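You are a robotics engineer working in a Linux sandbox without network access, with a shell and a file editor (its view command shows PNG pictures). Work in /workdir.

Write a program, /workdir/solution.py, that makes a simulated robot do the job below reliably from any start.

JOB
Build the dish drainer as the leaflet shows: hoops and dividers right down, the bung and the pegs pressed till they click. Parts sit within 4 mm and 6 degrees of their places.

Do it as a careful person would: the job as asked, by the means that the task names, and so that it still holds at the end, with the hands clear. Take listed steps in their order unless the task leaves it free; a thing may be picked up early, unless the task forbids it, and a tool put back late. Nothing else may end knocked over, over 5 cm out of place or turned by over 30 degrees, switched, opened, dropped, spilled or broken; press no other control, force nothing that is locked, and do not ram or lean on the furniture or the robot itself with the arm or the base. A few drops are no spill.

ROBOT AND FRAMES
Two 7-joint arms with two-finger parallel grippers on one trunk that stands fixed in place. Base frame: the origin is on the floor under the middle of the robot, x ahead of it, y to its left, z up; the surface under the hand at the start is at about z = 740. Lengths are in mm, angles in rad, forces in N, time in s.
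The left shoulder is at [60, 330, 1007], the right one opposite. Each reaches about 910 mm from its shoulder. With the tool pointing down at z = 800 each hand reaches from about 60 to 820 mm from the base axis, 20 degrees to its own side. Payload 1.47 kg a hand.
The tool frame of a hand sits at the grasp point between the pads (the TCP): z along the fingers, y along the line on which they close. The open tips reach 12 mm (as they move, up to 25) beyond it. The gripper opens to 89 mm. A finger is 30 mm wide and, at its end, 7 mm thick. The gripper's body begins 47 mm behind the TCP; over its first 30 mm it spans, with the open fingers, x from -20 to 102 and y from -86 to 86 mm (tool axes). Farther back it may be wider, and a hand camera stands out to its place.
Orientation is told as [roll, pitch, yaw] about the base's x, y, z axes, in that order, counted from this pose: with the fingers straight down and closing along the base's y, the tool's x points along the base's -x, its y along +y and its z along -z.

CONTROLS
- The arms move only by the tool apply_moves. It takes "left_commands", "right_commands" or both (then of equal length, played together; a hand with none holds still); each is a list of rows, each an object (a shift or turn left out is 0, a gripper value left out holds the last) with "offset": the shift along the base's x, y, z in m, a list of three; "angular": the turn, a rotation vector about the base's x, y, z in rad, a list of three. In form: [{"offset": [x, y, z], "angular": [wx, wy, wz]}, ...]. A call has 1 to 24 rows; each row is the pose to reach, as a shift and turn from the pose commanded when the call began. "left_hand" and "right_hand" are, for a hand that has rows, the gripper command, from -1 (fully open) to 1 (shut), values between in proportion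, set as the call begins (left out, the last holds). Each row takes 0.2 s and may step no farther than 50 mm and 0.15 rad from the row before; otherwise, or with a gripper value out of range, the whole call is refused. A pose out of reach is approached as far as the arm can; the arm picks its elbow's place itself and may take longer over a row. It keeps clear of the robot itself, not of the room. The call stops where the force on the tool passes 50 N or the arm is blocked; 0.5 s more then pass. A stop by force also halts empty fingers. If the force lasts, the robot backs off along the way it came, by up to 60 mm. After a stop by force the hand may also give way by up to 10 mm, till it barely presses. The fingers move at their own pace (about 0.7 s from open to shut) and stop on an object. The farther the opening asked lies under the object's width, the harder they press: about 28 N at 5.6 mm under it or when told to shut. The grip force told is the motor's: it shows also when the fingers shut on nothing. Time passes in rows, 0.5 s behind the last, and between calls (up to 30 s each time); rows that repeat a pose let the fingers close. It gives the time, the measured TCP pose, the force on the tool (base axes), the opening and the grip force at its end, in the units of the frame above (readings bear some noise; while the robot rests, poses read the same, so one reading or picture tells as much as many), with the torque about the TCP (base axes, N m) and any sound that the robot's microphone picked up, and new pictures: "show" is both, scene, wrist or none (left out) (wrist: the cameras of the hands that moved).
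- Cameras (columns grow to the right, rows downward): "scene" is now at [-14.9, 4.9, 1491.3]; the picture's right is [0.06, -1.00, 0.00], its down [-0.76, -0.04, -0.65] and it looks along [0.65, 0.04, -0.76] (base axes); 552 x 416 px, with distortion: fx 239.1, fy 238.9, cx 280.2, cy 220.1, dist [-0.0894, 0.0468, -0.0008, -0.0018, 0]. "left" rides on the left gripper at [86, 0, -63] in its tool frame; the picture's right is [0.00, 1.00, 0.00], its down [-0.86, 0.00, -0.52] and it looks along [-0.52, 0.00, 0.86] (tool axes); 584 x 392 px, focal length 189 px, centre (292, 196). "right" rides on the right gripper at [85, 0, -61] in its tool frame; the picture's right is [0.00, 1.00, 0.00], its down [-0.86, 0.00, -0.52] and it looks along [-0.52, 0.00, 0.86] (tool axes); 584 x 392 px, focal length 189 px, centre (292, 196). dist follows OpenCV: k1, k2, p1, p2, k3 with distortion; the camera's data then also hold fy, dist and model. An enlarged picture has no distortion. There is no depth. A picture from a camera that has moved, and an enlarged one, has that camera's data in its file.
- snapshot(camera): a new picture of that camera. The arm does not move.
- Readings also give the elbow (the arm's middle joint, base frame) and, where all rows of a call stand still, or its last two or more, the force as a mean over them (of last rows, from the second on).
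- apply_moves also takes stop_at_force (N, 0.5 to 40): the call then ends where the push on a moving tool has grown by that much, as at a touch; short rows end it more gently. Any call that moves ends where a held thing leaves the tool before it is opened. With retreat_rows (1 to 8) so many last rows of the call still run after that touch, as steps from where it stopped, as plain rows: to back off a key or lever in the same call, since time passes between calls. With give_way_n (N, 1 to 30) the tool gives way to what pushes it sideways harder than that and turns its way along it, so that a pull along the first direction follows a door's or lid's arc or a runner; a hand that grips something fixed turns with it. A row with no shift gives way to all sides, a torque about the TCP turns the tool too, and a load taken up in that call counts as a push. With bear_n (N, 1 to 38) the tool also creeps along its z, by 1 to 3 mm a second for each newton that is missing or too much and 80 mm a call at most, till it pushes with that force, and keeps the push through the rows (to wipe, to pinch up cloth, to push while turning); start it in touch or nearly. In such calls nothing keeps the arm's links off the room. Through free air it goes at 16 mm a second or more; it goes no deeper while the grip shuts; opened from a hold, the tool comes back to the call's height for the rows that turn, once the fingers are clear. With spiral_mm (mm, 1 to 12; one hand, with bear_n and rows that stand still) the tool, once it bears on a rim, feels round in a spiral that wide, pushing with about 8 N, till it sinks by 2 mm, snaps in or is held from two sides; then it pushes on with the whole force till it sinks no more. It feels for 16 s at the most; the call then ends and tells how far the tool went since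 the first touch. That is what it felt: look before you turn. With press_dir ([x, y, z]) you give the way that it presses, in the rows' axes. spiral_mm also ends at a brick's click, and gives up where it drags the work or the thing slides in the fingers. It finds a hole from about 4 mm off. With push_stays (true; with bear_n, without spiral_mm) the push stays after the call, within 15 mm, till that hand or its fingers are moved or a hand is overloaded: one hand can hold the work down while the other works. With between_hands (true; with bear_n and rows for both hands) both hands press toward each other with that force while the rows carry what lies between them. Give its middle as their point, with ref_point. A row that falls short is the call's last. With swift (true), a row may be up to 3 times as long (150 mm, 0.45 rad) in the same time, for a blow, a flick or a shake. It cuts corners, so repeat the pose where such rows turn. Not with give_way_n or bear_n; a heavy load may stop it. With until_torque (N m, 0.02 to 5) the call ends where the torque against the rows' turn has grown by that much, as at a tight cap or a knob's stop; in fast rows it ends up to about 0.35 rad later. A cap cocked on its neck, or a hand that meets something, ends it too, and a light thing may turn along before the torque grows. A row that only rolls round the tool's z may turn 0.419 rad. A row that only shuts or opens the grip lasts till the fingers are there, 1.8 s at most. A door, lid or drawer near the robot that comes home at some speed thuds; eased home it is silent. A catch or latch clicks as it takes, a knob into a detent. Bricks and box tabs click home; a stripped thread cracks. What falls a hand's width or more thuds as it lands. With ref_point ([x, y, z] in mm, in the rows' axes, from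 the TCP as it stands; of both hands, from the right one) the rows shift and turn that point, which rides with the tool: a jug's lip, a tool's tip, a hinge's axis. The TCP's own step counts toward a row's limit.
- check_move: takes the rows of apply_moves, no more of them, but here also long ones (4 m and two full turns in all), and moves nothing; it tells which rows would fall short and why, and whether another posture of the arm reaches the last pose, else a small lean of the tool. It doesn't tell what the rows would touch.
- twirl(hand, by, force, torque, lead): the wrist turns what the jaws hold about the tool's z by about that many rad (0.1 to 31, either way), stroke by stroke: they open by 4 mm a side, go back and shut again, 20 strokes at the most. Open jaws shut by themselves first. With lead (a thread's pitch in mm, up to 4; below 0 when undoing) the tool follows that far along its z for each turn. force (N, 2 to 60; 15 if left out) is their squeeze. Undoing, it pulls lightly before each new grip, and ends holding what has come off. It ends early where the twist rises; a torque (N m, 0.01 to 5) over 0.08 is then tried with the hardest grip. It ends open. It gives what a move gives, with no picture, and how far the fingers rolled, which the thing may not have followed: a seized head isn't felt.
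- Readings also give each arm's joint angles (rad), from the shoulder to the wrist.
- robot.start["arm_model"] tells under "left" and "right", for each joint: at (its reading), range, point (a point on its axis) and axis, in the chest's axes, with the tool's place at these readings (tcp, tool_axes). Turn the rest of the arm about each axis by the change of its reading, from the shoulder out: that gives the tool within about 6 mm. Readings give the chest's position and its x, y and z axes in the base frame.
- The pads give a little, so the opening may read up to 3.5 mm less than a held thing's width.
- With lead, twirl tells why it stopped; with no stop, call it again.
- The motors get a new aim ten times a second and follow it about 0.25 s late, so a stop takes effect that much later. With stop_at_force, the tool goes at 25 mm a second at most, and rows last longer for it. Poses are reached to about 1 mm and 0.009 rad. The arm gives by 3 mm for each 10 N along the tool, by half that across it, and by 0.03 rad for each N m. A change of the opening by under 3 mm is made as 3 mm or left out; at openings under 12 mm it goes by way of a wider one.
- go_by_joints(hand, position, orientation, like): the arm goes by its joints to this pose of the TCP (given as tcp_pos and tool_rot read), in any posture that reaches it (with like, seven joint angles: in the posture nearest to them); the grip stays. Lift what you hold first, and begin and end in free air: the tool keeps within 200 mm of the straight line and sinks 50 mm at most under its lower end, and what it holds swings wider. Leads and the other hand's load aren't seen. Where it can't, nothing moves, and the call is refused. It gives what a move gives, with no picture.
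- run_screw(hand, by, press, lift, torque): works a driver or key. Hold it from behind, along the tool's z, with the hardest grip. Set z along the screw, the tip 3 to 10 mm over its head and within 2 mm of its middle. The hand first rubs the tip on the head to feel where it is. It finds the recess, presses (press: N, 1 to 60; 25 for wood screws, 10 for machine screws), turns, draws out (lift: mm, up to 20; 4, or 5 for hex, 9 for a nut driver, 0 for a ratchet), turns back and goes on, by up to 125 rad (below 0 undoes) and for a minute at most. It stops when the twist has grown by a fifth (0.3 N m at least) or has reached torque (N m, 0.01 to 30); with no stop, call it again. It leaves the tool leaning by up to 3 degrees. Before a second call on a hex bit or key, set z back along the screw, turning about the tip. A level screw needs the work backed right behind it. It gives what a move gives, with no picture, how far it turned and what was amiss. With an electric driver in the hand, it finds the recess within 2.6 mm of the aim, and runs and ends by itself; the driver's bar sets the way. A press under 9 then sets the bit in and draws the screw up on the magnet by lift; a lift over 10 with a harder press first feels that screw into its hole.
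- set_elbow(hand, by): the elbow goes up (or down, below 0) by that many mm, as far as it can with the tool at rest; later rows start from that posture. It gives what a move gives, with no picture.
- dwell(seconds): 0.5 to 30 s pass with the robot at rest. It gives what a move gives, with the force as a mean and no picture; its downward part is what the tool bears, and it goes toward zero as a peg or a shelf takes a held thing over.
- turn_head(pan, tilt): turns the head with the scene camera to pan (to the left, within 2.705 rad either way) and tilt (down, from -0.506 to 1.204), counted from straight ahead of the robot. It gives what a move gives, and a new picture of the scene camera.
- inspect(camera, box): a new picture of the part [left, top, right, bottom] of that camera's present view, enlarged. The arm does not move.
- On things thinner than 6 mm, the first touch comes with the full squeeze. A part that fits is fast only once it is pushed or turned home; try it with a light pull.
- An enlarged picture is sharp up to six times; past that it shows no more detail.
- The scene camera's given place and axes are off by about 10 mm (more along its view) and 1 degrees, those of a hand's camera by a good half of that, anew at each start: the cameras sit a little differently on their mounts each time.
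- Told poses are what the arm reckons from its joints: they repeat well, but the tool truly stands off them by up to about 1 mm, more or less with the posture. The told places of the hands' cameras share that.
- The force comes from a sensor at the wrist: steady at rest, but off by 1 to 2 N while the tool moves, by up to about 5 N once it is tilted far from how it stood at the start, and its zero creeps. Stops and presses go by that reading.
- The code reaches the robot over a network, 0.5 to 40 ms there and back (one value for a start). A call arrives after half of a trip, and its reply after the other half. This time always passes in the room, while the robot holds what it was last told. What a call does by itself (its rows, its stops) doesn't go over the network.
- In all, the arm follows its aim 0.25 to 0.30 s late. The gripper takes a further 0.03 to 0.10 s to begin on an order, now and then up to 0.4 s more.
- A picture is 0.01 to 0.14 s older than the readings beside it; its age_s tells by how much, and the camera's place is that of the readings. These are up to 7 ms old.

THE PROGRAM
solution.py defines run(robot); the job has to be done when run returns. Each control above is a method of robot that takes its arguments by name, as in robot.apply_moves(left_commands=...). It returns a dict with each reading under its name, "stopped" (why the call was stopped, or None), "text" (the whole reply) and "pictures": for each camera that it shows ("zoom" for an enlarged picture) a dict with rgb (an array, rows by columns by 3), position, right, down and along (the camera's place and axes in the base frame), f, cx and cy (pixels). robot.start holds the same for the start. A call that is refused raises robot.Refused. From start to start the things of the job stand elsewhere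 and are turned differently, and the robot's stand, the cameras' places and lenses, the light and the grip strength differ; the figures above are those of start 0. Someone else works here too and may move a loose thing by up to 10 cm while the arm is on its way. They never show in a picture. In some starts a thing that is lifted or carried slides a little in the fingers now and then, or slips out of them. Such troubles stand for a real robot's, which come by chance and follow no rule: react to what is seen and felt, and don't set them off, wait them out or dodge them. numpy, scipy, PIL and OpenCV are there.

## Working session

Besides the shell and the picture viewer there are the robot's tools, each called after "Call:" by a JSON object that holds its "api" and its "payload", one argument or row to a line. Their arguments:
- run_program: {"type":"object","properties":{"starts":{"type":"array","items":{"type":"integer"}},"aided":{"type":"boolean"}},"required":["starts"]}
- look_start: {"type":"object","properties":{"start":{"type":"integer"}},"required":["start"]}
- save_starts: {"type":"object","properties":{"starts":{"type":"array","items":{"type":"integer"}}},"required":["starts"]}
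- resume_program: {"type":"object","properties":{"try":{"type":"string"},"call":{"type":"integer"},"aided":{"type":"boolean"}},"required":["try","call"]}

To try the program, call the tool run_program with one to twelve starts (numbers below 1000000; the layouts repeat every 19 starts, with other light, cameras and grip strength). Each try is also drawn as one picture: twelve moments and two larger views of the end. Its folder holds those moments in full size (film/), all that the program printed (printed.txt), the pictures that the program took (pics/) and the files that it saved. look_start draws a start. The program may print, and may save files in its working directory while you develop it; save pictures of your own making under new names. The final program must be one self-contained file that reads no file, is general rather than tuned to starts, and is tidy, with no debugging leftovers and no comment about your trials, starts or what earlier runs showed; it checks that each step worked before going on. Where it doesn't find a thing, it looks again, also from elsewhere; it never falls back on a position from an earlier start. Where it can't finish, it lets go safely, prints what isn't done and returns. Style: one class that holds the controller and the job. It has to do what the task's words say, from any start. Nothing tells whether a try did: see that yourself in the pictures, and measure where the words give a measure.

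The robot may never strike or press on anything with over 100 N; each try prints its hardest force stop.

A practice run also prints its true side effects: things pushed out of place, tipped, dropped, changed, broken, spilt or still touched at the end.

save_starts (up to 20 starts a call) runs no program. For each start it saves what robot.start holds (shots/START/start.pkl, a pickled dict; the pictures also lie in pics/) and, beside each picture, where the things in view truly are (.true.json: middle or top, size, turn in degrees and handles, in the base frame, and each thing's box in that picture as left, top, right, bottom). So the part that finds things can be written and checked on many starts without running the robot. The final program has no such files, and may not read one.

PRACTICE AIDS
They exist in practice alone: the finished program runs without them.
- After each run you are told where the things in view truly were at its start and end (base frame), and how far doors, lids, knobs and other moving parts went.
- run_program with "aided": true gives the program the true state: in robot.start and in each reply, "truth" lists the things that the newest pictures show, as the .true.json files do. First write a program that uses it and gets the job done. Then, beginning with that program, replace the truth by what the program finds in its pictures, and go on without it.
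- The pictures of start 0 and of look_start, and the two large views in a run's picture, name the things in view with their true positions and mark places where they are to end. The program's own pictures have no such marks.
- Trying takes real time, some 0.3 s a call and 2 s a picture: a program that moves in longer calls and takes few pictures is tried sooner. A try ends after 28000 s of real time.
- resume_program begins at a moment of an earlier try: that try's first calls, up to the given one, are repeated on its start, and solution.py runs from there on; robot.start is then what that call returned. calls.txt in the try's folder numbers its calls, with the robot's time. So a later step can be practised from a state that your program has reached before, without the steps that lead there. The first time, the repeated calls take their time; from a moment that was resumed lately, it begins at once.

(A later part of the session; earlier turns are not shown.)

```bash
cd /workdir; sed -n 520,900p dev/src/c_job.py
```

```text
    def find_parts(self, view, kind):
        """Adds the parts of a kind that stand upright on the board to the loose ones."""
        form = SHAPES[kind]
        maps = {kind: colour_map(view, kind, self.things())}
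        level = self.board_level() + form.middle[2]
        solid = cv2.erode(maps[kind], np.ones((2, 2))) > 0.75
        spots = onto_level(view, np.argwhere(solid)[::3, ::-1] + 0.5, level)
        spots = spots[(abs(spots - self.base.pose[:3, 3])[:, :2] < (290, 570)).all(1)]
        size = 0.08 * norm(WORK_MIDDLE - view.pose[:3, 3])
        cells, counts = np.unique(np.floor(spots[:, :2] / size), axis=0, return_counts=True)
        cells = cells[np.argsort(-counts)[:min(24, (counts > 8).sum())]]
        attitudes = [np.eye(4)] if form.round else [turn(Z * angle) for angle in np.radians(np.arange(0, 180, 7.5))]
        group = [thing(kind, shift(-form.middle))]
        results = [result for cell in cells
                   for result in search(view, maps, group, attitudes, np.r_[(cell + 0.5) * size, level], size / 2 + 25)]
        poses = [pose @ group[0].pose for _, pose in sorted(results, key=lambda result: -result[0])]
        # Among several of a kind, the edges of two can pass for a third, so those that fit best are taken first.
        for least in (0.88, 0.65) if len(self.open_seats(kind)) > 1 else (0.65,):
            self.confirm(view, kind, poses, least)

    def confirm(self, view, kind, poses, least):
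        """Fits a part at each pose in turn, and keeps it if that much of its outline is borne out."""
        def clashes(part):
            known = [each for each in self.things() if each.kind in (kind, "base")] + self.fixtures
            return room_among(known, apply(part.pose, part.shape.boxes.mean(1))) < 6

        tried = []
        for part in (thing(kind, pose) for pose in poses):
            if not self.missing(kind) or len(tried) > 14:
                return
            if clashes(part) or any(alike(part.pose, other, 14) for other in tried):
                continue
            tried.append(part.pose)
            for reach in (8.0, 2.0):
                sightings = fit([view], [part], [resting_freedom(part)], self.things() + stand_under(part), reach)
            print("  cand", kind, least, middle_of(part).round(1), round(support(sightings, part), 2))  # DEV
            if support(sightings, part) > least and not clashes(part):
                self.loose.append(part)

    def note_fixtures(self):
        """The stands under the hoops and dividers, the board, and the leaflet behind it."""
        if self.missing("hoop") > 2:
            raise RuntimeError("the hoops are not to be seen")

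        def along(points):
            x, y, _ = points[points[:, 1].argmax()] - points[points[:, 1].argmin()]
            return turn(Z * np.arctan2(-x, y))

        feet = np.array([part.pose[:3, 3] for part in self.loose if part.kind == "hoop"])
        in_line = [part.pose[:3, 3] + 170 * along(feet)[:3, 0] for part in self.loose if part.kind == "peg"]
        board = shift(feet.mean(0)) @ along(np.vstack([feet, *in_line])) @ shift(-70, -291, -BOARD_HEIGHT)
        self.ground = [thing(kind, board) for kind in ("board", "table", "walls")]
        self.fixtures = [stand for part in self.loose for stand in stand_under(part)]
        self.fixtures.append(thing("leaflet", board @ shift(185 * X) @ turn(Y * 0.37)))

    def still_there(self, view, part):
        twin = thing(part.kind, part.pose, part.stray)
        seen, = fit([view], [twin], [resting_freedom(twin)], without(self.things(), part), 5.0)
        out_of_sight = seen.shown < 0.15 * seen.total
        return out_of_sight or support([seen], twin) > 0.55 and norm(middle_of(twin) - middle_of(part)) < 8

    def traces_of(self, view, kind):
        """Places over the table where the view shows a kind's colour and no known thing accounts for it."""
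        colours, least = colour_map(view, kind, self.things()), 2
        if SHAPES[kind].colour == "dark":
            # Shadows are paler than a dark part, or else narrow.
            colours, least = colours * (view.image.mean(-1) < 0.35), 8
        spots = patches(view, colours, self.board_level() + 20, least)
        x, y, _ = apply(inverse(self.ground[0].pose), spots).T
        return list(spots[(x > -400) & (x < np.where(abs(y) < 240, 175, 260)) & (abs(y) < 570)])

    def lookout(self, spot):
        """A place over a spot from which to look at it, away from the walls behind the board and to its left."""
        board = self.ground[0].pose
        x, y, _ = apply(inverse(board), spot)
        return apply(board, np.array([min(x, 110), min(y, 470), BOARD_HEIGHT + 165]))

    def make_out(self, hand, kind, spot):
        """Looks at a spot from four sides, and returns the part that lies there in whatever way, or None."""
        around = spot + corners(box(65, 65, (-20, 40)))
        views = [self.look_from(hand, self.lookout(spot), heading, 0.0, around) for heading in (0.0, -1.9, 1.9)]
        self.park(hand)
        views.append(self.look("scene", around))
        form = SHAPES[kind]
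        poses = likely_poses(views, [colour_map(view, kind, self.things()) for view in views], form, spot)
        poses += [pose @ shift(form.middle) @ turn(X * np.pi) @ shift(-form.middle) for pose in poses]
        poses.insert(0, upright(poses[0], apply(poses[0], form.middle) - form.middle))
        part = thing(kind, poses[0], stray=True)
        freedoms = [freedom([part], None, (10, 10, 10, 0.3, 0.3, 0.3)),
                    freedom(views[-1:], None, (2, 2, 2, 1e-4, 1e-4, 1e-4))]
        sightings = best_fit(views, [part], freedoms, self.things(), [pose @ inverse(poses[0]) for pose in poses])
        self.trace("stray", sightings, expected=spot)  # DEV
        borne_out = sum(support(sightings, part, view) > 0.5 for view in views)
        return part if support(sightings, part) > 0.55 and borne_out > 1 else None

    def locate(self, overview, kind):
        """Searches for a missing part: round where it was last, where its colour shows, and all over the table."""
        self.trace("locate")  # DEV
        last = self.last_seen.get(kind, WORK_MIDDLE)
        sweep = [apply(self.ground[0].pose, np.array([x, y, 30.0])) for x in (-170, 70) for y in range(-440, 441, 220)]
        spots = sorted(self.traces_of(overview, kind), key=lambda spot: norm(spot - last))[:3]
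        spots.insert(sum(norm((spot - last)[:2]) < 200 for spot in spots), last)
        visited, tried = [], []
        for spot in spots + sorted(sweep, key=lambda spot: norm(spot - last)):
            spot = np.r_[spot[:2], self.board_level() + 20]
            if any(norm(spot - other) < 60 for other in visited):
                continue
            visited.append(spot)
            hand = min(SIDE, key=lambda hand: norm(spot - shoulder(hand)))
            self.fingers(hand, 89)
            view = self.look_from(hand, self.lookout(spot), 0.0, 0.0, spot + corners(box(130, 130, 1)))
            traces = [each for each in self.traces_of(view, kind) if all(norm(each - other) > 40 for other in tried)]
            tried += traces[:1]
            part = self.make_out(hand, kind, traces[0]) if traces else None
            if part:
                self.loose.append(part)
                return True
        return False

    def take_stock(self, overview):
        """Finds the kit as it is laid out."""
        self.loose, in_stands = [], ("peg", "divider", "hoop")
        for view in self.wide_views(overview):
            for kind in in_stands:
                self.find_parts(view, kind)
            if not any(map(self.missing, in_stands)):
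                break
        self.note_fixtures()
        for kind in ("caddy", "bung"):
            self.find_parts(overview, kind)
        for top in (apply(part.pose, Z * part.shape.height) for part in self.loose if part.kind == "caddy"):
            # Should the bung not show, the search for it begins behind the caddy.
            self.last_seen["bung"] = onto_level(overview, project(overview, top[None]), self.board_level() + 20)[0]

    def survey(self):
        """Finds the base and the loose parts."""
        view = self.overview()
        self.follow_base(view)
        if self.fixtures:
            for part in [part for part in self.loose if not self.still_there(view, part)]:
                self.forget(part)
        else:
            self.take_stock(view)
        for kind in HANDLING:
            while self.missing(kind) and not self.held:
                if not self.locate(view, kind):
                    break

    # ------------------------------------------------------------ planning

    def shunned(self, poses):
        """An extra cost for tool poses like those of grasps that have failed."""
        return np.array([sum(50 * alike(pose, failed, 10) for failed in self.failed_grasps) for pose in poses])

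    def setting_costs(self, hand, part, target, tilt):
        """The tool's poses for setting a part at the target each way round, and their costs."""
        way = HANDLING[part.kind]
        poses = [target @ each @ grasp_pose(part.kind, tilt) for each in like_turns(part.kind)]
        points = bulk_of(without(self.things(), part))
        return poses, end_costs(hand, poses, way.hover, way.width + 11, points, target[2, 3]) + 40 * abs(tilt)

    def plan_direct(self, part, target):
        """The easiest hand and grasp to take an upright part and set it at the target; None if there is none."""
        way, best = HANDLING[part.kind], None
        points = bulk_of(without(self.things(), part))
        gap = way.width + (11 if part.stray else 20) * (1.7 if part.kind == "caddy" else 1)
        for tilt, hand in product(TILTS, SIDE):
            cost = 0.004 * norm(part.pose[:3, 3] - shoulder(hand))
            if part.pose[2, 2] < 0.85 or best and cost + 40 * abs(tilt) > best.cost:
                continue
            grasps = [each @ grasp_pose(part.kind, tilt) for each in like_turns(part.kind)]
            picks = [part.pose @ grasp for grasp in grasps]
            taking = end_costs(hand, picks, way.lift, gap, points, foot_level(part) + 1.5)
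            taking += self.shunned(picks) + [0 if slant(pose) < STEEPEST + 0.15 else np.inf for pose in picks]
            if np.isinf(taking).all():
                continue
            sets, setting = self.setting_costs(hand, part, target, tilt)
            wrist = [joint_angles(hand, poses)[0][:, 6] for poses in (picks, sets)]
            costs = cost + taking[:, None] + setting + abs(wrist[0][:, None] - wrist[1])
            if costs.min() < (best.cost if best else np.inf):
                best = Item(cost=costs.min(), hand=hand, part=part, pinch=way.pinch, gap=gap, overlap=5.0, up=Z,
                            lift=way.lift, grasp=grasps[costs.min(1).argmin()], then=None)
                best.tilt = tilt  # DEV
        return best

    def takings(self, part):
        """All ways in which a hand can pick up a part that lies anyhow, the best first."""
        near = [each for each in self.things() if norm(middle_of(each) - middle_of(part)) < 420]
        around, found = without(near, part) + self.ground, []
        for hold, spare in product(PINCHES[part.kind], (13, 7)):
            gap = min(hold.width + spare, 89)
            fingers = np.r_[skin(gripper_boxes(gap)[:4], 5.0), skin(gripper_boxes(hold.width)[:2], 5.0)]
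            body = skin(gripper_boxes(gap)[4:], 10.0)
            for attitude in approaches(part, hold):
                for overlap in (12.0, 7.0, 4.5, 2.0):
                    pose = shift(1.5 * Z) @ part.pose @ grasp_at(hold, attitude, overlap)
                    if room_among(around, apply(pose, fingers)) > 0.5:
                        break
                else:
                    continue
                for grasp in (grasp_at(hold, attitude, overlap) @ turn(Z * angle) for angle in (0, np.pi)):
                    pose = part.pose @ grasp
                    room = min([room_among(around, apply(shift(Z * rise) @ pose, points))
                                for rise, points in ((0, body), (15, fingers), (25, body), (35, fingers), (50, body))]
                               + [clearance(grasp, gripper_boxes(gap)[6:], part.shape.skin)])
                    cost = 40 * slant(pose) + 60 / overlap + 60 / max(room, 0.1) + self.shunned([pose])[0]
                    cost += abs(hold.aside) / 2 + 3 * (13 - spare)
                    found += [Item(cost=cost + reach_costs(hand, [pose], 45)[0], hand=hand, part=part, pinch=hold,
                                   gap=gap, overlap=overlap, up=part.pose[2, :3], lift=45, grasp=grasp)
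                              for hand in SIDE if room > 1.5]
        return sorted((each for each in found if np.isfinite(each.cost)), key=lambda each: each.cost)

    def meeting_pose(self, taking, grasp, setting):
        """The part's pose in the air at which the one hand can hand it to the other; None if there is none."""
        middle = shift(self.free_spot(taking.part) + 150 * Z)
        poses = middle @ ATTITUDES @ shift(-taking.part.shape.middle)
        sides = [(taking.hand, taking.grasp, shift(Z * taking.lift) @ taking.part.pose @ taking.grasp),
                 (OTHER[taking.hand], grasp, shift(Z * 100) @ setting)]
        merits = np.zeros(len(poses))
        for hand, local, _ in sides:
            pointing = (poses @ local)[:, :3, 2]
            inward = -SIDE[hand] * pointing[:, 1]
            fit_for_it = (inward > 0.42) & (pointing[:, 2] < -0.1)
            poses, merits = poses[fit_for_it], (merits + np.minimum(inward, 0.65) - pointing[:, 2] / 2)[fit_for_it]
        for hand, local, _ in sides:
            ease = np.minimum(*(joint_angles(hand, poses @ local @ shift(-Z * back))[1] for back in (0, 140)))
            poses, merits = poses[ease > 0.1], (merits + np.minimum(ease, 0.5))[ease > 0.1]
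        points = bulk_of(without(self.things(), taking.part))
        for pose in poses[np.argsort(-merits)[:10]]:
            if all(clearance(pose @ local, gripper_boxes(60), points) > 20
                   and joint_angles(hand, glide(hand, pose @ local, end))[1].min() > -0.05
                   for hand, local, end in sides):
                return pose
        return None

    def handover_grasps(self, hand, part, target):
        """The grasps by its top with which a hand can set a part, each with the tool's pose for that and its cost."""
        turns = like_turns(part.kind)[::3 if part.shape.round else 1]
        settings = [(tilt, *self.setting_costs(hand, part, target, tilt)) for tilt in TILTS]
        return [(each @ grasp_pose(part.kind, tilt), sets[costs.argmin()], costs.min())
                for (tilt, sets, costs), each in product(settings, turns) if np.isfinite(costs.min())]

    def plan_handover(self, part, target, takings):
        """One hand picks the part up, and the other takes it over by its top; None if that can't be done."""
        width = HANDLING[part.kind].width
        taker = np.r_[gripper_boxes(width + 18), gripper_boxes(width + 18) - 25 * Z, gripper_boxes(width)[:2]]
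        grasps = {hand: self.handover_grasps(OTHER[hand], part, target) for hand in SIDE}
        for first in range(0, 240, 30):
            options = []
            for taking in takings[first:first + 30]:
                tips = np.r_[gripper_boxes(taking.gap)[:2], gripper_boxes(taking.pinch.width)[:2]]
                giver = apply(taking.grasp, np.r_[skin(tips, 5.0), skin(gripper_boxes(taking.gap)[2:], 12.0)])
                for grasp, setting, cost in grasps[taking.hand]:
                    room = clearance(grasp, taker, giver)
                    if room > 3:
                        options.append((taking.cost + cost + 200 / room, taking, grasp, setting))
            for cost, taking, grasp, setting in sorted(options, key=lambda option: option[0])[:150]:
                meeting = self.meeting_pose(taking, grasp, setting)
                if meeting is not None:
                    return Item(**dict(vars(taking), cost=cost, then=lambda: self.hand_over(meeting, grasp)))
        return None

    def resting_pose(self, hand, part, grasp, gap):
        """The most useful pose in which a part held so can be laid on the bare table, and its cost."""
        solid = np.concatenate(part.shape.solids)
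        points, spot = bulk_of(without(self.things(), part)), self.free_spot(part)
        ups = [min((apply(each, rest) for each in like_turns(part.kind)), key=lambda up: up @ grasp[:3, 2])
               for rest in RESTS[part.kind]]
        for rank, up in enumerate(ups + [-grasp[:3, 2]]):
            attitude = turn(swing(up, Z)) @ shift(-part.shape.middle)
            place = shift(spot - Z * apply(attitude, solid)[:, 2].min())
            poses = [place @ turn(Z * angle) @ attitude for angle in np.arange(24) * np.pi / 12]
            if slant(poses[0] @ grasp) < STEEPEST + 0.1:
                floor = spot[2] - 4 if rank < len(ups) else -np.inf
                costs = end_costs(hand, [pose @ grasp for pose in poses], 90, gap, points, floor)
                costs += [norm(turn_between(part.pose, pose)) for pose in poses]
                if np.isfinite(costs.min()):
                    return poses[costs.argmin()], costs.min() + 200 * rank
        return None, np.inf

    def plan_move(self, takings):
        """A hand picks the part up and lays it where, and as, it is easier to get at."""
        plans = [Item(**dict(vars(taking), then=self.lay_down)) for taking in takings[:150]]
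        for plan in plans:
            plan.cost += self.resting_pose(plan.hand, plan.part, plan.grasp, plan.gap)[1]
        return min((plan for plan in plans if np.isfinite(plan.cost)), key=lambda plan: plan.cost, default=None)

    def ranked_seats(self, kind):
        """The open seats, those farthest from the loose parts first."""
        places = [part.pose[1, 3] for part in self.loose if part.kind == kind]
        store = shoulder("left" if np.mean(places) > self.base.pose[1, 3] else "right")
        return sorted(self.open_seats(kind), key=lambda seat: -norm(self.seat_pose(seat)[:3, 3] - store))

    def choose(self, parts):
        """The next seat and the plan that most easily fills it with one of the parts; None for what there isn't."""
        seats_left = [(seat, self.seat_pose(seat)) for seat in self.ranked_seats(parts[0].kind)]
        for seat, target in seats_left:
            plans = [plan for plan in (self.plan_direct(part, target) for part in parts) if plan]
            if plans:
                return seat, min(plans, key=lambda plan: plan.cost + 0.04 * norm((plan.part.pose - target)[:3, 3]))
        for part in parts:
            tries = sum(norm(failed[:3, 3] - middle_of(part)) < 80 for failed in self.failed_grasps)
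            takings = [] if part.stray and tries > 1 else self.takings(part)
            for seat, target in seats_left:
                plan = self.plan_handover(part, target, takings)
                if plan:
                    return seat, plan
            plan = self.plan_move(takings)
            if plan:
                return None, plan
        return None, None

    def setting_pose(self, seat):
        """The easiest way round for the held part in its seat."""
        hand, part, way = self.held.hand, self.held.part, HANDLING[self.held.part.kind]
        targets = [self.seat_pose(seat) @ each for each in like_turns(part.kind)]
        poses = [target @ inverse(self.held.in_hand) for target in targets]
        points, floor = bulk_of(self.things()), targets[0][2, 3]
        costs = end_costs(hand, poses, way.hover, way.width + 11, points, floor, strict=False)
        costs += abs(joint_angles(hand, poses)[0][:, 6] - joint_angles(hand, self.tool(hand))[0][0, 6])
        if np.isinf(costs).all():
            self.held.seat = None
            raise RuntimeError(f"the {part.kind} can't be set as it is held")
        return targets[costs.argmin()]

    # ------------------------------------------------------------ taking a part and letting it go

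    def two_views(self, hand, near, wide, margin=15.0):
        """Views by the hand's camera and the scene camera, and the play between the two."""
        views = [self.look(hand, near, margin), self.look("scene", wide, margin)]
        play = 0.7 + 0.01 * max(0.0, norm(near.mean(0) - self.base.pose[:3, 3]) - 150)
        return views, freedom(views[1:], None, (play, play, play, 1e-4, 1e-4, 1e-4))

    def grip(self, hand, part, hold):
        """Closes the fingers on a part. Returns how it is held, or None if they missed it."""
        self.fingers(hand, 0)
        self.trace("grip", hand=hand)  # DEV
        if abs(self.gap(hand) + 1 - hold.width) > 2.4:
            return None
        in_hand = squared_up(hold, inverse(self.tool(hand)) @ part.pose)
        return Item(hand=hand, part=part, pinch=hold, in_hand=in_hand, seat=None, tries=0)

    def pick(self, plan):
        hand, part = plan.hand, plan.part

        def over(height):
            return part.pose @ shift(plan.up * height) @ plan.grasp

        self.fingers(hand, plan.gap)
        self.approach(hand, over(plan.lift))
        views, play = self.two_views(hand, bulk_of([part]), bulk_of([part]))
        expected = middle_of(part)  # DEV
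        sightings = fit(views, [part], [resting_freedom(part), play], self.things(), 4.0 if part.stray else 8.0)
        self.trace("look", sightings, expected=expected)  # DEV
        if support(sightings, part, None if part.stray else views[0]) < 0.5:
            self.failed_grasps += [over(0)] * part.stray
            self.forget(part)
            raise RuntimeError(f"the {part.kind} is not where it was")
        self.move(hand, over(plan.lift - 12))
        if plan.overlap >= 5:
            reached = self.feel(hand, over(0), 5.0) < 3
        else:
            # A flat part is taken just over the surface; the fingertips stand out farther as they close.
            reached = self.feel(hand, over(-5), 4.0) < 4.5 + plan.overlap
            self.move(hand, shift(Z * (finger_reach(plan.pinch.width) - finger_reach(plan.gap))) @ self.tool(hand))
        self.held = self.grip(hand, part, plan.pinch) if reached else None
        self.forget(part)
        rise = part.pose[:3, :3] @ plan.up * plan.lift
        if not self.held or self.feel(hand, shift(rise) @ self.tool(hand), 15.0) > 15:
            self.failed_grasps.append(over(0))
            self.let_go(hand, plan.gap, rise)
            raise RuntimeError(f"the fingers can't take the {part.kind} this way")

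    def let_go(self, hand, gap, rise):
        self.held = None
        self.fingers(hand, gap)
        self.move(hand, within_reach(hand, shift(rise) @ self.tool(hand)))

    def lay_down(self):
        """Lays the held part on the bare table."""
        hand, part, gap = self.held.hand, self.held.part, min(self.held.pinch.width + 13, 89)
```

```bash
cd /workdir; sed -n 900,1270p dev/src/c_job.py
```

```text
        hand, part, gap = self.held.hand, self.held.part, min(self.held.pinch.width + 13, 89)
        grasp = inverse(self.held.in_hand)
        self.park(OTHER[hand])
        pose = self.resting_pose(hand, part, grasp, gap)[0]
        if pose is None:
            raise RuntimeError(f"there is no place to lay the {part.kind} down")
        self.travel(hand, shift(90 * Z) @ pose @ grasp)
        self.feel(hand, shift(-8 * Z) @ pose @ grasp, 4.0)
        self.trace("laid", hand=hand)  # DEV
        self.let_go(hand, gap, 45 * Z)
        self.forget(part)

    def touch(self, hands, spot, depth, points):
        """Feels down to a spot with shut fingertips, clear of the points. Returns the hand that did, or None."""
        poses = [tool_pose(spot + 4 * Z, heading, tilt) @ shift(18 * tilt, 0, -finger_reach(0))
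                 for tilt in TILTS for heading in np.arange(24) * np.pi / 12]
        costs = np.array([end_costs(hand, poses, 20, 0, points, spot[2] - 10)
                          + [80 * slant(pose) + 4 * norm(turn_between(self.tool(hand), pose)) for pose in poses]
                          for hand in hands])
        if np.isinf(costs).all():
            return None
        hand, pose = hands[costs.min(1).argmin()], poses[costs.min(0).argmin()]
        self.fingers(hand, 0)
        self.approach(hand, shift(Z * 20) @ pose)
        self.feel(hand, shift(-Z * depth) @ pose, 5.0)
        return hand

    def strokes(self, part, points):
        """Level shifts for a part, first those that meet the fewest points and end farthest from them."""
        own, middle, obstacles = bulk_of([part])[:, :2], middle_of(part), cKDTree(points[:, :2])
        inward = unit((self.free_spot(part) - middle) * (1, 1, 0))

        def merit(stroke):
            gaps = np.minimum(obstacles.query(own + np.linspace(0, stroke[:2], 12)[:, None])[0], 40)
            met = (gaps < 3).mean(1)
            in_vain = sum(norm(place - middle) < 10 and way @ unit(stroke) > 0.85 for place, way in self.shoves)
            return gaps[-1].mean() + gaps[-1].min() + stroke @ inward / 20 - 600 * (met.max() - met[0]) - 20 * in_vain

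        def ends_on_table(stroke):
            x, y, _ = apply(inverse(self.ground[0].pose), middle + stroke)
            return x > -330 and abs(y) < 530 or stroke @ inward > 0.7 * norm(stroke)

        options = [length * apply(turn(Z * k * np.pi / 12), inward) for k in range(24) for length in (20, 50, 110)]
        return sorted(filter(ends_on_table, options), key=merit, reverse=True)

    def shove(self, part):
        """Slides a part that can't be taken where it lies to where there is more room, from behind or by its top."""
        own, points, middle = bulk_of([part]), bulk_of(without(self.things(), part)), middle_of(part)
        points = points[points[:, 2] > foot_level(part) + 3]
        top = min((apply(part.pose, hold.point) + 7 * Z for hold in PINCHES[part.kind]), key=lambda p: norm(p - middle))
        for stroke in self.strokes(part, points)[:20]:
            way = unit(stroke)
            in_line = own[abs((own - middle) @ np.cross(Z, way)) < 15]
            behind = np.r_[(middle + way * (((in_line - middle) @ way).min() - 18))[:2], foot_level(part)]
            in_the_way = np.concatenate([points - way * length for length in np.r_[0:norm(stroke):20, norm(stroke)]])
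            hand, rise = self.touch(list(SIDE), behind, 9, np.r_[in_the_way, own]), 1.0
            if not hand and own[:, 2].max() < top[2] + 10:
                hand, rise = self.touch(list(SIDE), top, 16, in_the_way), -2.0
            if hand:
                self.trace("touched", hand=hand, miss=shift(stroke))  # DEV
                self.move(hand, shift(Z * rise) @ self.tool(hand))
                self.feel(hand, shift(stroke + way * 10 * (rise > 0)) @ self.tool(hand), 9.0)
                self.trace("shoved", hand=hand, miss=shift(Z * rise))  # DEV
                self.move(hand, shift(25 * Z - 4 * way * (rise > 0)) @ self.tool(hand))
                self.shoves.append((middle, way))
                break
        self.forget(part)
        self.failed_grasps = []

    def measure_held(self, views, freedoms, marks, roll):
        """Finds how the held part, which may have slid in the fingers, now lies in them."""
        hand, part = self.held.hand, self.held.part
        pads = self.tool(hand) @ shift(apply(self.held.in_hand, self.held.pinch.point))
        freedoms = [freedom([part], pads, (1.5, 0.4, 4, roll, 0.03, min(roll, 0.012)))] + freedoms
        slides = [shift(x, 0, z) @ turn(Y * angle / 64) for x, z, angle in product((0, -8, 8), repeat=3)]
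        best_fit(views, [part], freedoms[:1], self.things(), [pads @ slide @ inverse(pads) for slide in slides])
        sightings = fit(views, [part] + marks, freedoms, self.things(), 2.5)
        self.trace("aim", sightings, freedoms=freedoms[1:], miss=inverse(pads) @ part.pose @ inverse(self.held.in_hand) @ inverse(self.tool(hand)) @ pads)  # DEV
        if support(sightings, part) < 0.55:
            raise RuntimeError(f"the {part.kind} is not where it was gripped")
        self.held.in_hand = inverse(self.tool(hand)) @ part.pose

    def hand_over(self, meeting, grasp):
        """Brings the held part to the meeting pose, where the other hand takes it with that grasp."""
        giver, part, way = self.held, self.held.part, HANDLING[self.held.part.kind]
        hand = OTHER[giver.hand]
        self.travel(giver.hand, meeting @ inverse(giver.in_hand))
        self.fingers(hand, way.width + 18)
        self.swing_over(hand, part.pose @ grasp @ shift(-140 * Z))
        self.move(hand, part.pose @ grasp @ shift(-140 * Z))
        try:
            self.move(hand, part.pose @ grasp @ shift(-50 * Z))
            views, play = self.two_views(hand, bulk_of([part]), bulk_of([part]), 25.0)
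            self.measure_held(views, [play], [], 0.08)
            self.move(hand, part.pose @ grasp @ shift(-35 * Z))
            taker = self.feel(hand, part.pose @ grasp, 5.0) < 3 and self.grip(hand, part, way.pinch)
            if not taker:
                raise RuntimeError(f"the {hand} hand can't take the {part.kind} over")
            self.held, hand = taker, giver.hand
        finally:
            holding = giver.pinch if hand == giver.hand else way.pinch
            self.fingers(hand, min(holding.width + 13, 89))
            self.move(hand, self.tool(hand) @ shift(-140 * Z))
            self.park(hand)

    # ------------------------------------------------------------ setting a part

    def aim(self, seat):
        """Measures the seat and the held part in the same pictures."""
        hand, part, way = self.held.hand, self.held.part, HANDLING[self.held.part.kind]
        spot = apply(self.seat_pose(seat), corners(box(45, 45, (0, 15))) + Z * (way.entry - 15))
        carriers = self.fitted("caddy") if part.kind == "divider" else []
        own = bulk_of([part] + carriers)
        views, play = self.two_views(hand, np.r_[own, spot], np.r_[own, self.base_points()], 22.0)
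        freedoms, others = [self.base_freedom(2.0), play], self.things() + [part]
        fit(views, self.base_marks(), freedoms, others, 6.0)
        for caddy in carriers:
            pocket = next(self.seat_pose(each) for each in self.seats if each.part is caddy)
            caddy.pose = nearest_seating(pocket, caddy)
            freedoms.append(freedom([caddy], caddy.pose, (1.5, 1.5, 0.02, 1e-4, 1e-4, 0.02)))
            nudges = [caddy.pose @ shift(y * Y) @ inverse(caddy.pose) for y in (0, -1.2, 1.2)]
            best_fit(views, carriers, freedoms[-1:], others, nudges, 1.5)
        roll = {"hoop": 0.04, "caddy": 1e-4}.get(part.kind, 0.012)
        self.measure_held(views, freedoms, self.base_marks() + carriers, roll)

    def tool_over(self, seat, height):
        """The tool's pose that holds the part in line with its seat, that high above it."""
        return nearest_seating(self.seat_pose(seat), self.held.part) @ shift(Z * height) @ inverse(self.held.in_hand)

    def height_over(self, seat, part):
        return apply(inverse(self.seat_pose(seat)), part.pose[:3, 3])[2]

    def line_up(self, seat, offset=(0, 0)):
        """Brings the part's foot just over the mouth of its seat, or that far beside it."""
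        hand, part, entry = self.held.hand, self.held.part, HANDLING[self.held.part.kind].entry
        aside = self.seat_pose(seat)[:3, :2] @ offset
        self.move(hand, shift(aside) @ self.tool_over(seat, entry + 2))
        for _ in range(2):
            miss = (self.seat_pose(seat)[:3, 3] + aside - part.pose[:3, 3]) * (1, 1, 0)
            self.trace("line", miss=shift(miss))  # DEV
            if norm(miss) < 0.7:
                break
            self.command(hand, [{"offset": (miss / 1000).tolist()}])

    def find_pocket(self, seat):
        """Tries round the aim till the held caddy enters its pocket, with touches too light to tip it in the grip."""
        hand, part = self.held.hand, self.held.part
        for offset in 1.7 * np.array([(0, 0), (0, -1), (0, 1), (-1, 0), (1, 0), (-1, -1), (1, 1), (-1, 1), (1, -1),
                                      (0, -2), (0, 2)]):
            self.line_up(seat, offset)
            self.feel(hand, shift(Z * (5 - self.height_over(seat, part))) @ self.tool(hand), 4.0, pace=1.0)
            self.trace("grope", hand=hand, height=self.height_over(seat, part))  # DEV
            if self.height_over(seat, part) < 8.5:
                return True
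        return False

    def gauge(self, seat):
        """Touches the deck beside the drain. That tells what the hand's camera can't: how far off the bung is held."""
        hand, part = self.held.hand, self.held.part
        self.line_up(seat, (0, 22))
        self.feel(hand, shift(-9 * Z) @ self.tool(hand), 4.0, pace=1.0)
        ray = (part.pose - self.tool(hand) @ self.mounts[hand])[:3, 3]
        error = np.clip(apply(inverse(self.base.pose), part.pose[:3, 3])[2], -3, 3)
        self.trace("gauge", hand=hand, height=error)  # DEV
        part.pose = shift(error * ray / max(-ray[2], 60)) @ part.pose
        self.held.in_hand = inverse(self.tool(hand)) @ part.pose

    def bear(self, hand, force, **options):
        """Presses straight down with a force, giving way to the sides unless told otherwise."""
        self.command(hand, [STILL] * 8, bear_n=force, press_dir=[0.0, 0.0, -1.0], **(options or {"give_way_n": 2.0}))
        self.trace("press", hand=hand)  # DEV

    def press(self, hand, limit, depth):
        """Pushes straight down ever harder, till a click, a force limit or a depth is reached, and eases off.

        The arm bends under the load. Each step makes up for that, or the part would be pushed askew and jam.
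        """
        start, rest, aim = self.tool(hand), self.force(hand), np.zeros(6)
        for step in range(16, -1, -1):
            load = self.force(hand) - rest
            at = np.r_[(self.tool(hand) - start)[:3, 3], turn_between(start, self.tool(hand))]
            done = self.clicked or load[2] > limit or at[2] < -depth or not step
            if done:
                change = at - aim
            elif load[2] < 6:
                change = np.r_[-2.5 * Z, 0 * Z]
            else:
                bend = aim - at + np.r_[load[:2] / 5, np.zeros(4)]
                change = at * (0.5, 0.5, 1, 0, 0, 0) + bend * (1 + min(5 / load[2], 0.6)) - aim
            aim += change
            shares = np.linspace(0, 1, int(norm(change) / 10) + 2)[1:]
            stopped = self.command(hand, [{"offset": (change[:3] * share / 1000).tolist(),
                                           "angular": (change[3:] * share).tolist()} for share in shares])
            self.trace("press", hand=hand, miss=shift(aim[:3]) @ turn(turn_between(start, self.tool(hand))))  # DEV
            if done or stopped:
                return

    def sink(self, seat):
        """Presses the held part lightly for as long as it sinks."""
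        hand, part = self.held.hand, self.held.part
        for _ in range(4):
            before = self.height_over(seat, part)
            self.bear(hand, 11.0)
            height = self.height_over(seat, part)
            if before - height < 0.7 or height < HANDLING[part.kind].engaged and self.force(hand)[2] > 7:
                break
        self.bear(hand, 2.0)

    def lower(self, seat, again):
        """Lowers the held part into its seat as far as it goes under a light press; with more care if tried again."""
        hand, part, way = self.held.hand, self.held.part, HANDLING[self.held.part.kind]
        if again and part.kind == "bung":
            self.gauge(seat)
        if part.kind != "caddy":
            self.line_up(seat)
        elif not self.find_pocket(seat):
            return
        self.feel(hand, shift(-Z * (self.height_over(seat, part) + 2.5)) @ self.tool(hand), 5.0)
        self.trace("down", hand=hand, height=self.height_over(seat, part))  # DEV
        if again and part.kind != "bung" and self.height_over(seat, part) > way.entry - 4:
            self.bear(hand, 12.0, spiral_mm=3.0)
        if not way.clicks or self.height_over(seat, part) > way.engaged:
            self.sink(seat)

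    def insert(self, seat):
        hand, part, way = self.held.hand, self.held.part, HANDLING[self.held.part.kind]
        self.clicked = False
        for attempt in range(3):
            self.aim(seat)
            self.lower(seat, again=attempt > 0)
            height = self.height_over(seat, part)
            self.trace("down", hand=hand, height=height)  # DEV
            if height < way.engaged:
                if way.clicks and not self.clicked:
                    self.press(hand, 36.0, height + 3)
                return
            self.feel(hand, shift(Z * (way.hover - height)) @ self.tool(hand), 15.0)
        raise RuntimeError(f"the {part.kind} doesn't go into its place")

    def stands_in(self, seat, part):
        """Whether a part stands in line in a seat, though maybe not right down."""
        error = inverse(nearest_seating(self.seat_pose(seat), part)) @ part.pose
        askew, deep = (0.07, 4) if part.kind == "caddy" else (0.15, HANDLING[part.kind].entry - 2)
        aside = norm(apply(error, part.shape.middle)[:2])
        return aside < 4.5 and norm(turn_between(np.eye(4), error)) < askew and error[2, 3] < deep

    def stands_proud(self, hand, seat, part):
        """How far the part, now let go, stands over its seat."""
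        own = bulk_of([part])
        views, play = self.two_views(hand, own, np.r_[own, self.base_points()])
        part.pose = nearest_seating(self.seat_pose(seat), part)
        freedoms = [freedom([part], part.pose, (1.5, 1.5, 4, 0.03, 0.03, 0.03)), self.base_freedom(2.0), play]
        nudges = [part.pose @ way @ inverse(part.pose) for way in mishaps(part.kind)]
        sightings = best_fit(views, [part] + self.base_marks(), freedoms, self.things(), nudges)
        self.trace("check", sightings, miss=inverse(nearest_seating(self.seat_pose(seat), part)) @ part.pose)  # DEV
        if support(sightings, part) < 0.5:
            raise RuntimeError(f"the {part.kind} is not to be seen in its place")
        if not self.stands_in(seat, part):
            self.loose.append(thing(part.kind, part.pose, stray=True))
            raise RuntimeError(f"the {part.kind} doesn't sit in its place")
        return self.height_over(seat, part)

    def thumb(self, hand, part, proud):
        """Presses on the part's top with the shut fingertips."""
        if not self.touch([hand], apply(part.pose, Z * part.shape.height), 10 + proud, bulk_of(self.things())):
            raise RuntimeError(f"the fingertips can't get at the {part.kind}")
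        self.press(hand, 40.0 if HANDLING[part.kind].clicks else 12.0, proud + 3)
        self.move(hand, shift(Z * 25) @ self.tool(hand))
        self.fingers(hand, 40)

    def finish(self, hand, seat, part):
        """Checks the part that was let go, and presses it again if it isn't home."""
        self.forget(part)
        for attempt in range(4):
            proud = self.stands_proud(hand, seat, part)
            if HANDLING[part.kind].clicks:
                home = self.clicked or attempt and proud < 1.2
            else:
                home = proud < 2.5 or part.kind == "caddy"
            if home:
                seat.part = thing(part.kind, nearest_seating(self.seat_pose(seat), part))
                return
            if attempt < 3:
                self.thumb(hand, part, proud)
        raise RuntimeError(f"the {part.kind} doesn't go right down")

    def settle(self, seat, part):
        """Sees a part home that was found standing in a seat."""
        way = HANDLING[part.kind]
        options = [(cost, hand, pose) for hand, tilt in product(SIDE, TILTS)
                   for pose, cost in zip(*self.setting_costs(hand, part, self.seat_pose(seat), tilt))]
        cost, hand, pose = min(options, key=lambda option: option[0])
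        if np.isinf(cost):
            raise RuntimeError(f"no hand can get at the {part.kind}")
        self.fingers(hand, way.width + 11)
        self.approach(hand, shift(Z * (way.lift + self.height_over(seat, part))) @ pose)
        self.clicked = False
        self.finish(hand, seat, part)

    def fetch(self, kind):
        """Brings a loose part into a hand, held so that it can be set. A stray one may be in the way, so it is first."""
        parts = [part for part in self.loose if part.kind == kind]
        if not parts:
            raise RuntimeError(f"no loose {kind} is to be seen")
        parts = [part for part in parts if part.stray][:1] or parts
        seat, plan = self.choose(parts)
        if not plan and parts[0].stray:
            self.shove(parts[0])
        if not plan:
            raise RuntimeError(f"no hand could take a {kind} as it lay")
        self.trace("plan", plan=plan)  # DEV
        self.pick(plan)
        if plan.then:
            plan.then()
        if not self.held:
            raise RuntimeError(f"the {kind} had to be laid down for a better grip")
        self.held.seat = seat

    def mount(self, kind):
        """Brings one part of a kind from where it lies into its place."""
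        if not self.held:
            for seat, part in product(self.open_seats(kind), self.loose):
                if part.kind == kind and self.stands_in(seat, part):
                    return self.settle(seat, part)
            self.fetch(kind)
        hand, part, seat, way = self.held.hand, self.held.part, self.held.seat, HANDLING[kind]
        if not self.base_in_place(self.look("scene", self.base_points()), least=0):
            raise RuntimeError("the base is not where it was")
        self.travel(hand, self.setting_pose(seat) @ shift(Z * way.hover) @ inverse(self.held.in_hand))
        self.insert(seat)
        self.let_go(hand, way.width + 11, way.lift * Z)
        return self.finish(hand, seat, part)

    def work(self):
        """Looks how things stand and does all that is left."""
        if self.held:
            self.held.tries += 1
            if self.held.tries > 2 or not self.held.seat:
                self.lay_down()
        if not self.calibrated:
            self.calibrate()
        self.survey()
        self.trace("survey")  # DEV
        for kind in HANDLING:
            while self.open_seats(kind):
                self.mount(kind)
        self.park(*SIDE)

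    def withdraw(self):
        """Lays down what is held and takes the hands clear."""
        for step in [self.lay_down] * bool(self.held) + [lambda: self.park(*SIDE)]:
            try:
                step()
            except Exception as trouble:
                print(f"While withdrawing: {trouble}.")

    def build(self):
        for _ in range(SETBACKS):
            try:
                self.work()
                print("The drainer is built.")
                return
            except Exception as trouble:
                print(f"Setback: {trouble}.")
                if type(trouble) is not RuntimeError: print(traceback.format_exc()[-700:])  # DEV
        self.withdraw()
        print("Not done:", ", ".join(seat.kind for seat in self.seats if not seat.part) or "taking the hands clear")


def run(robot):
    DrainerJob(robot).build()
```

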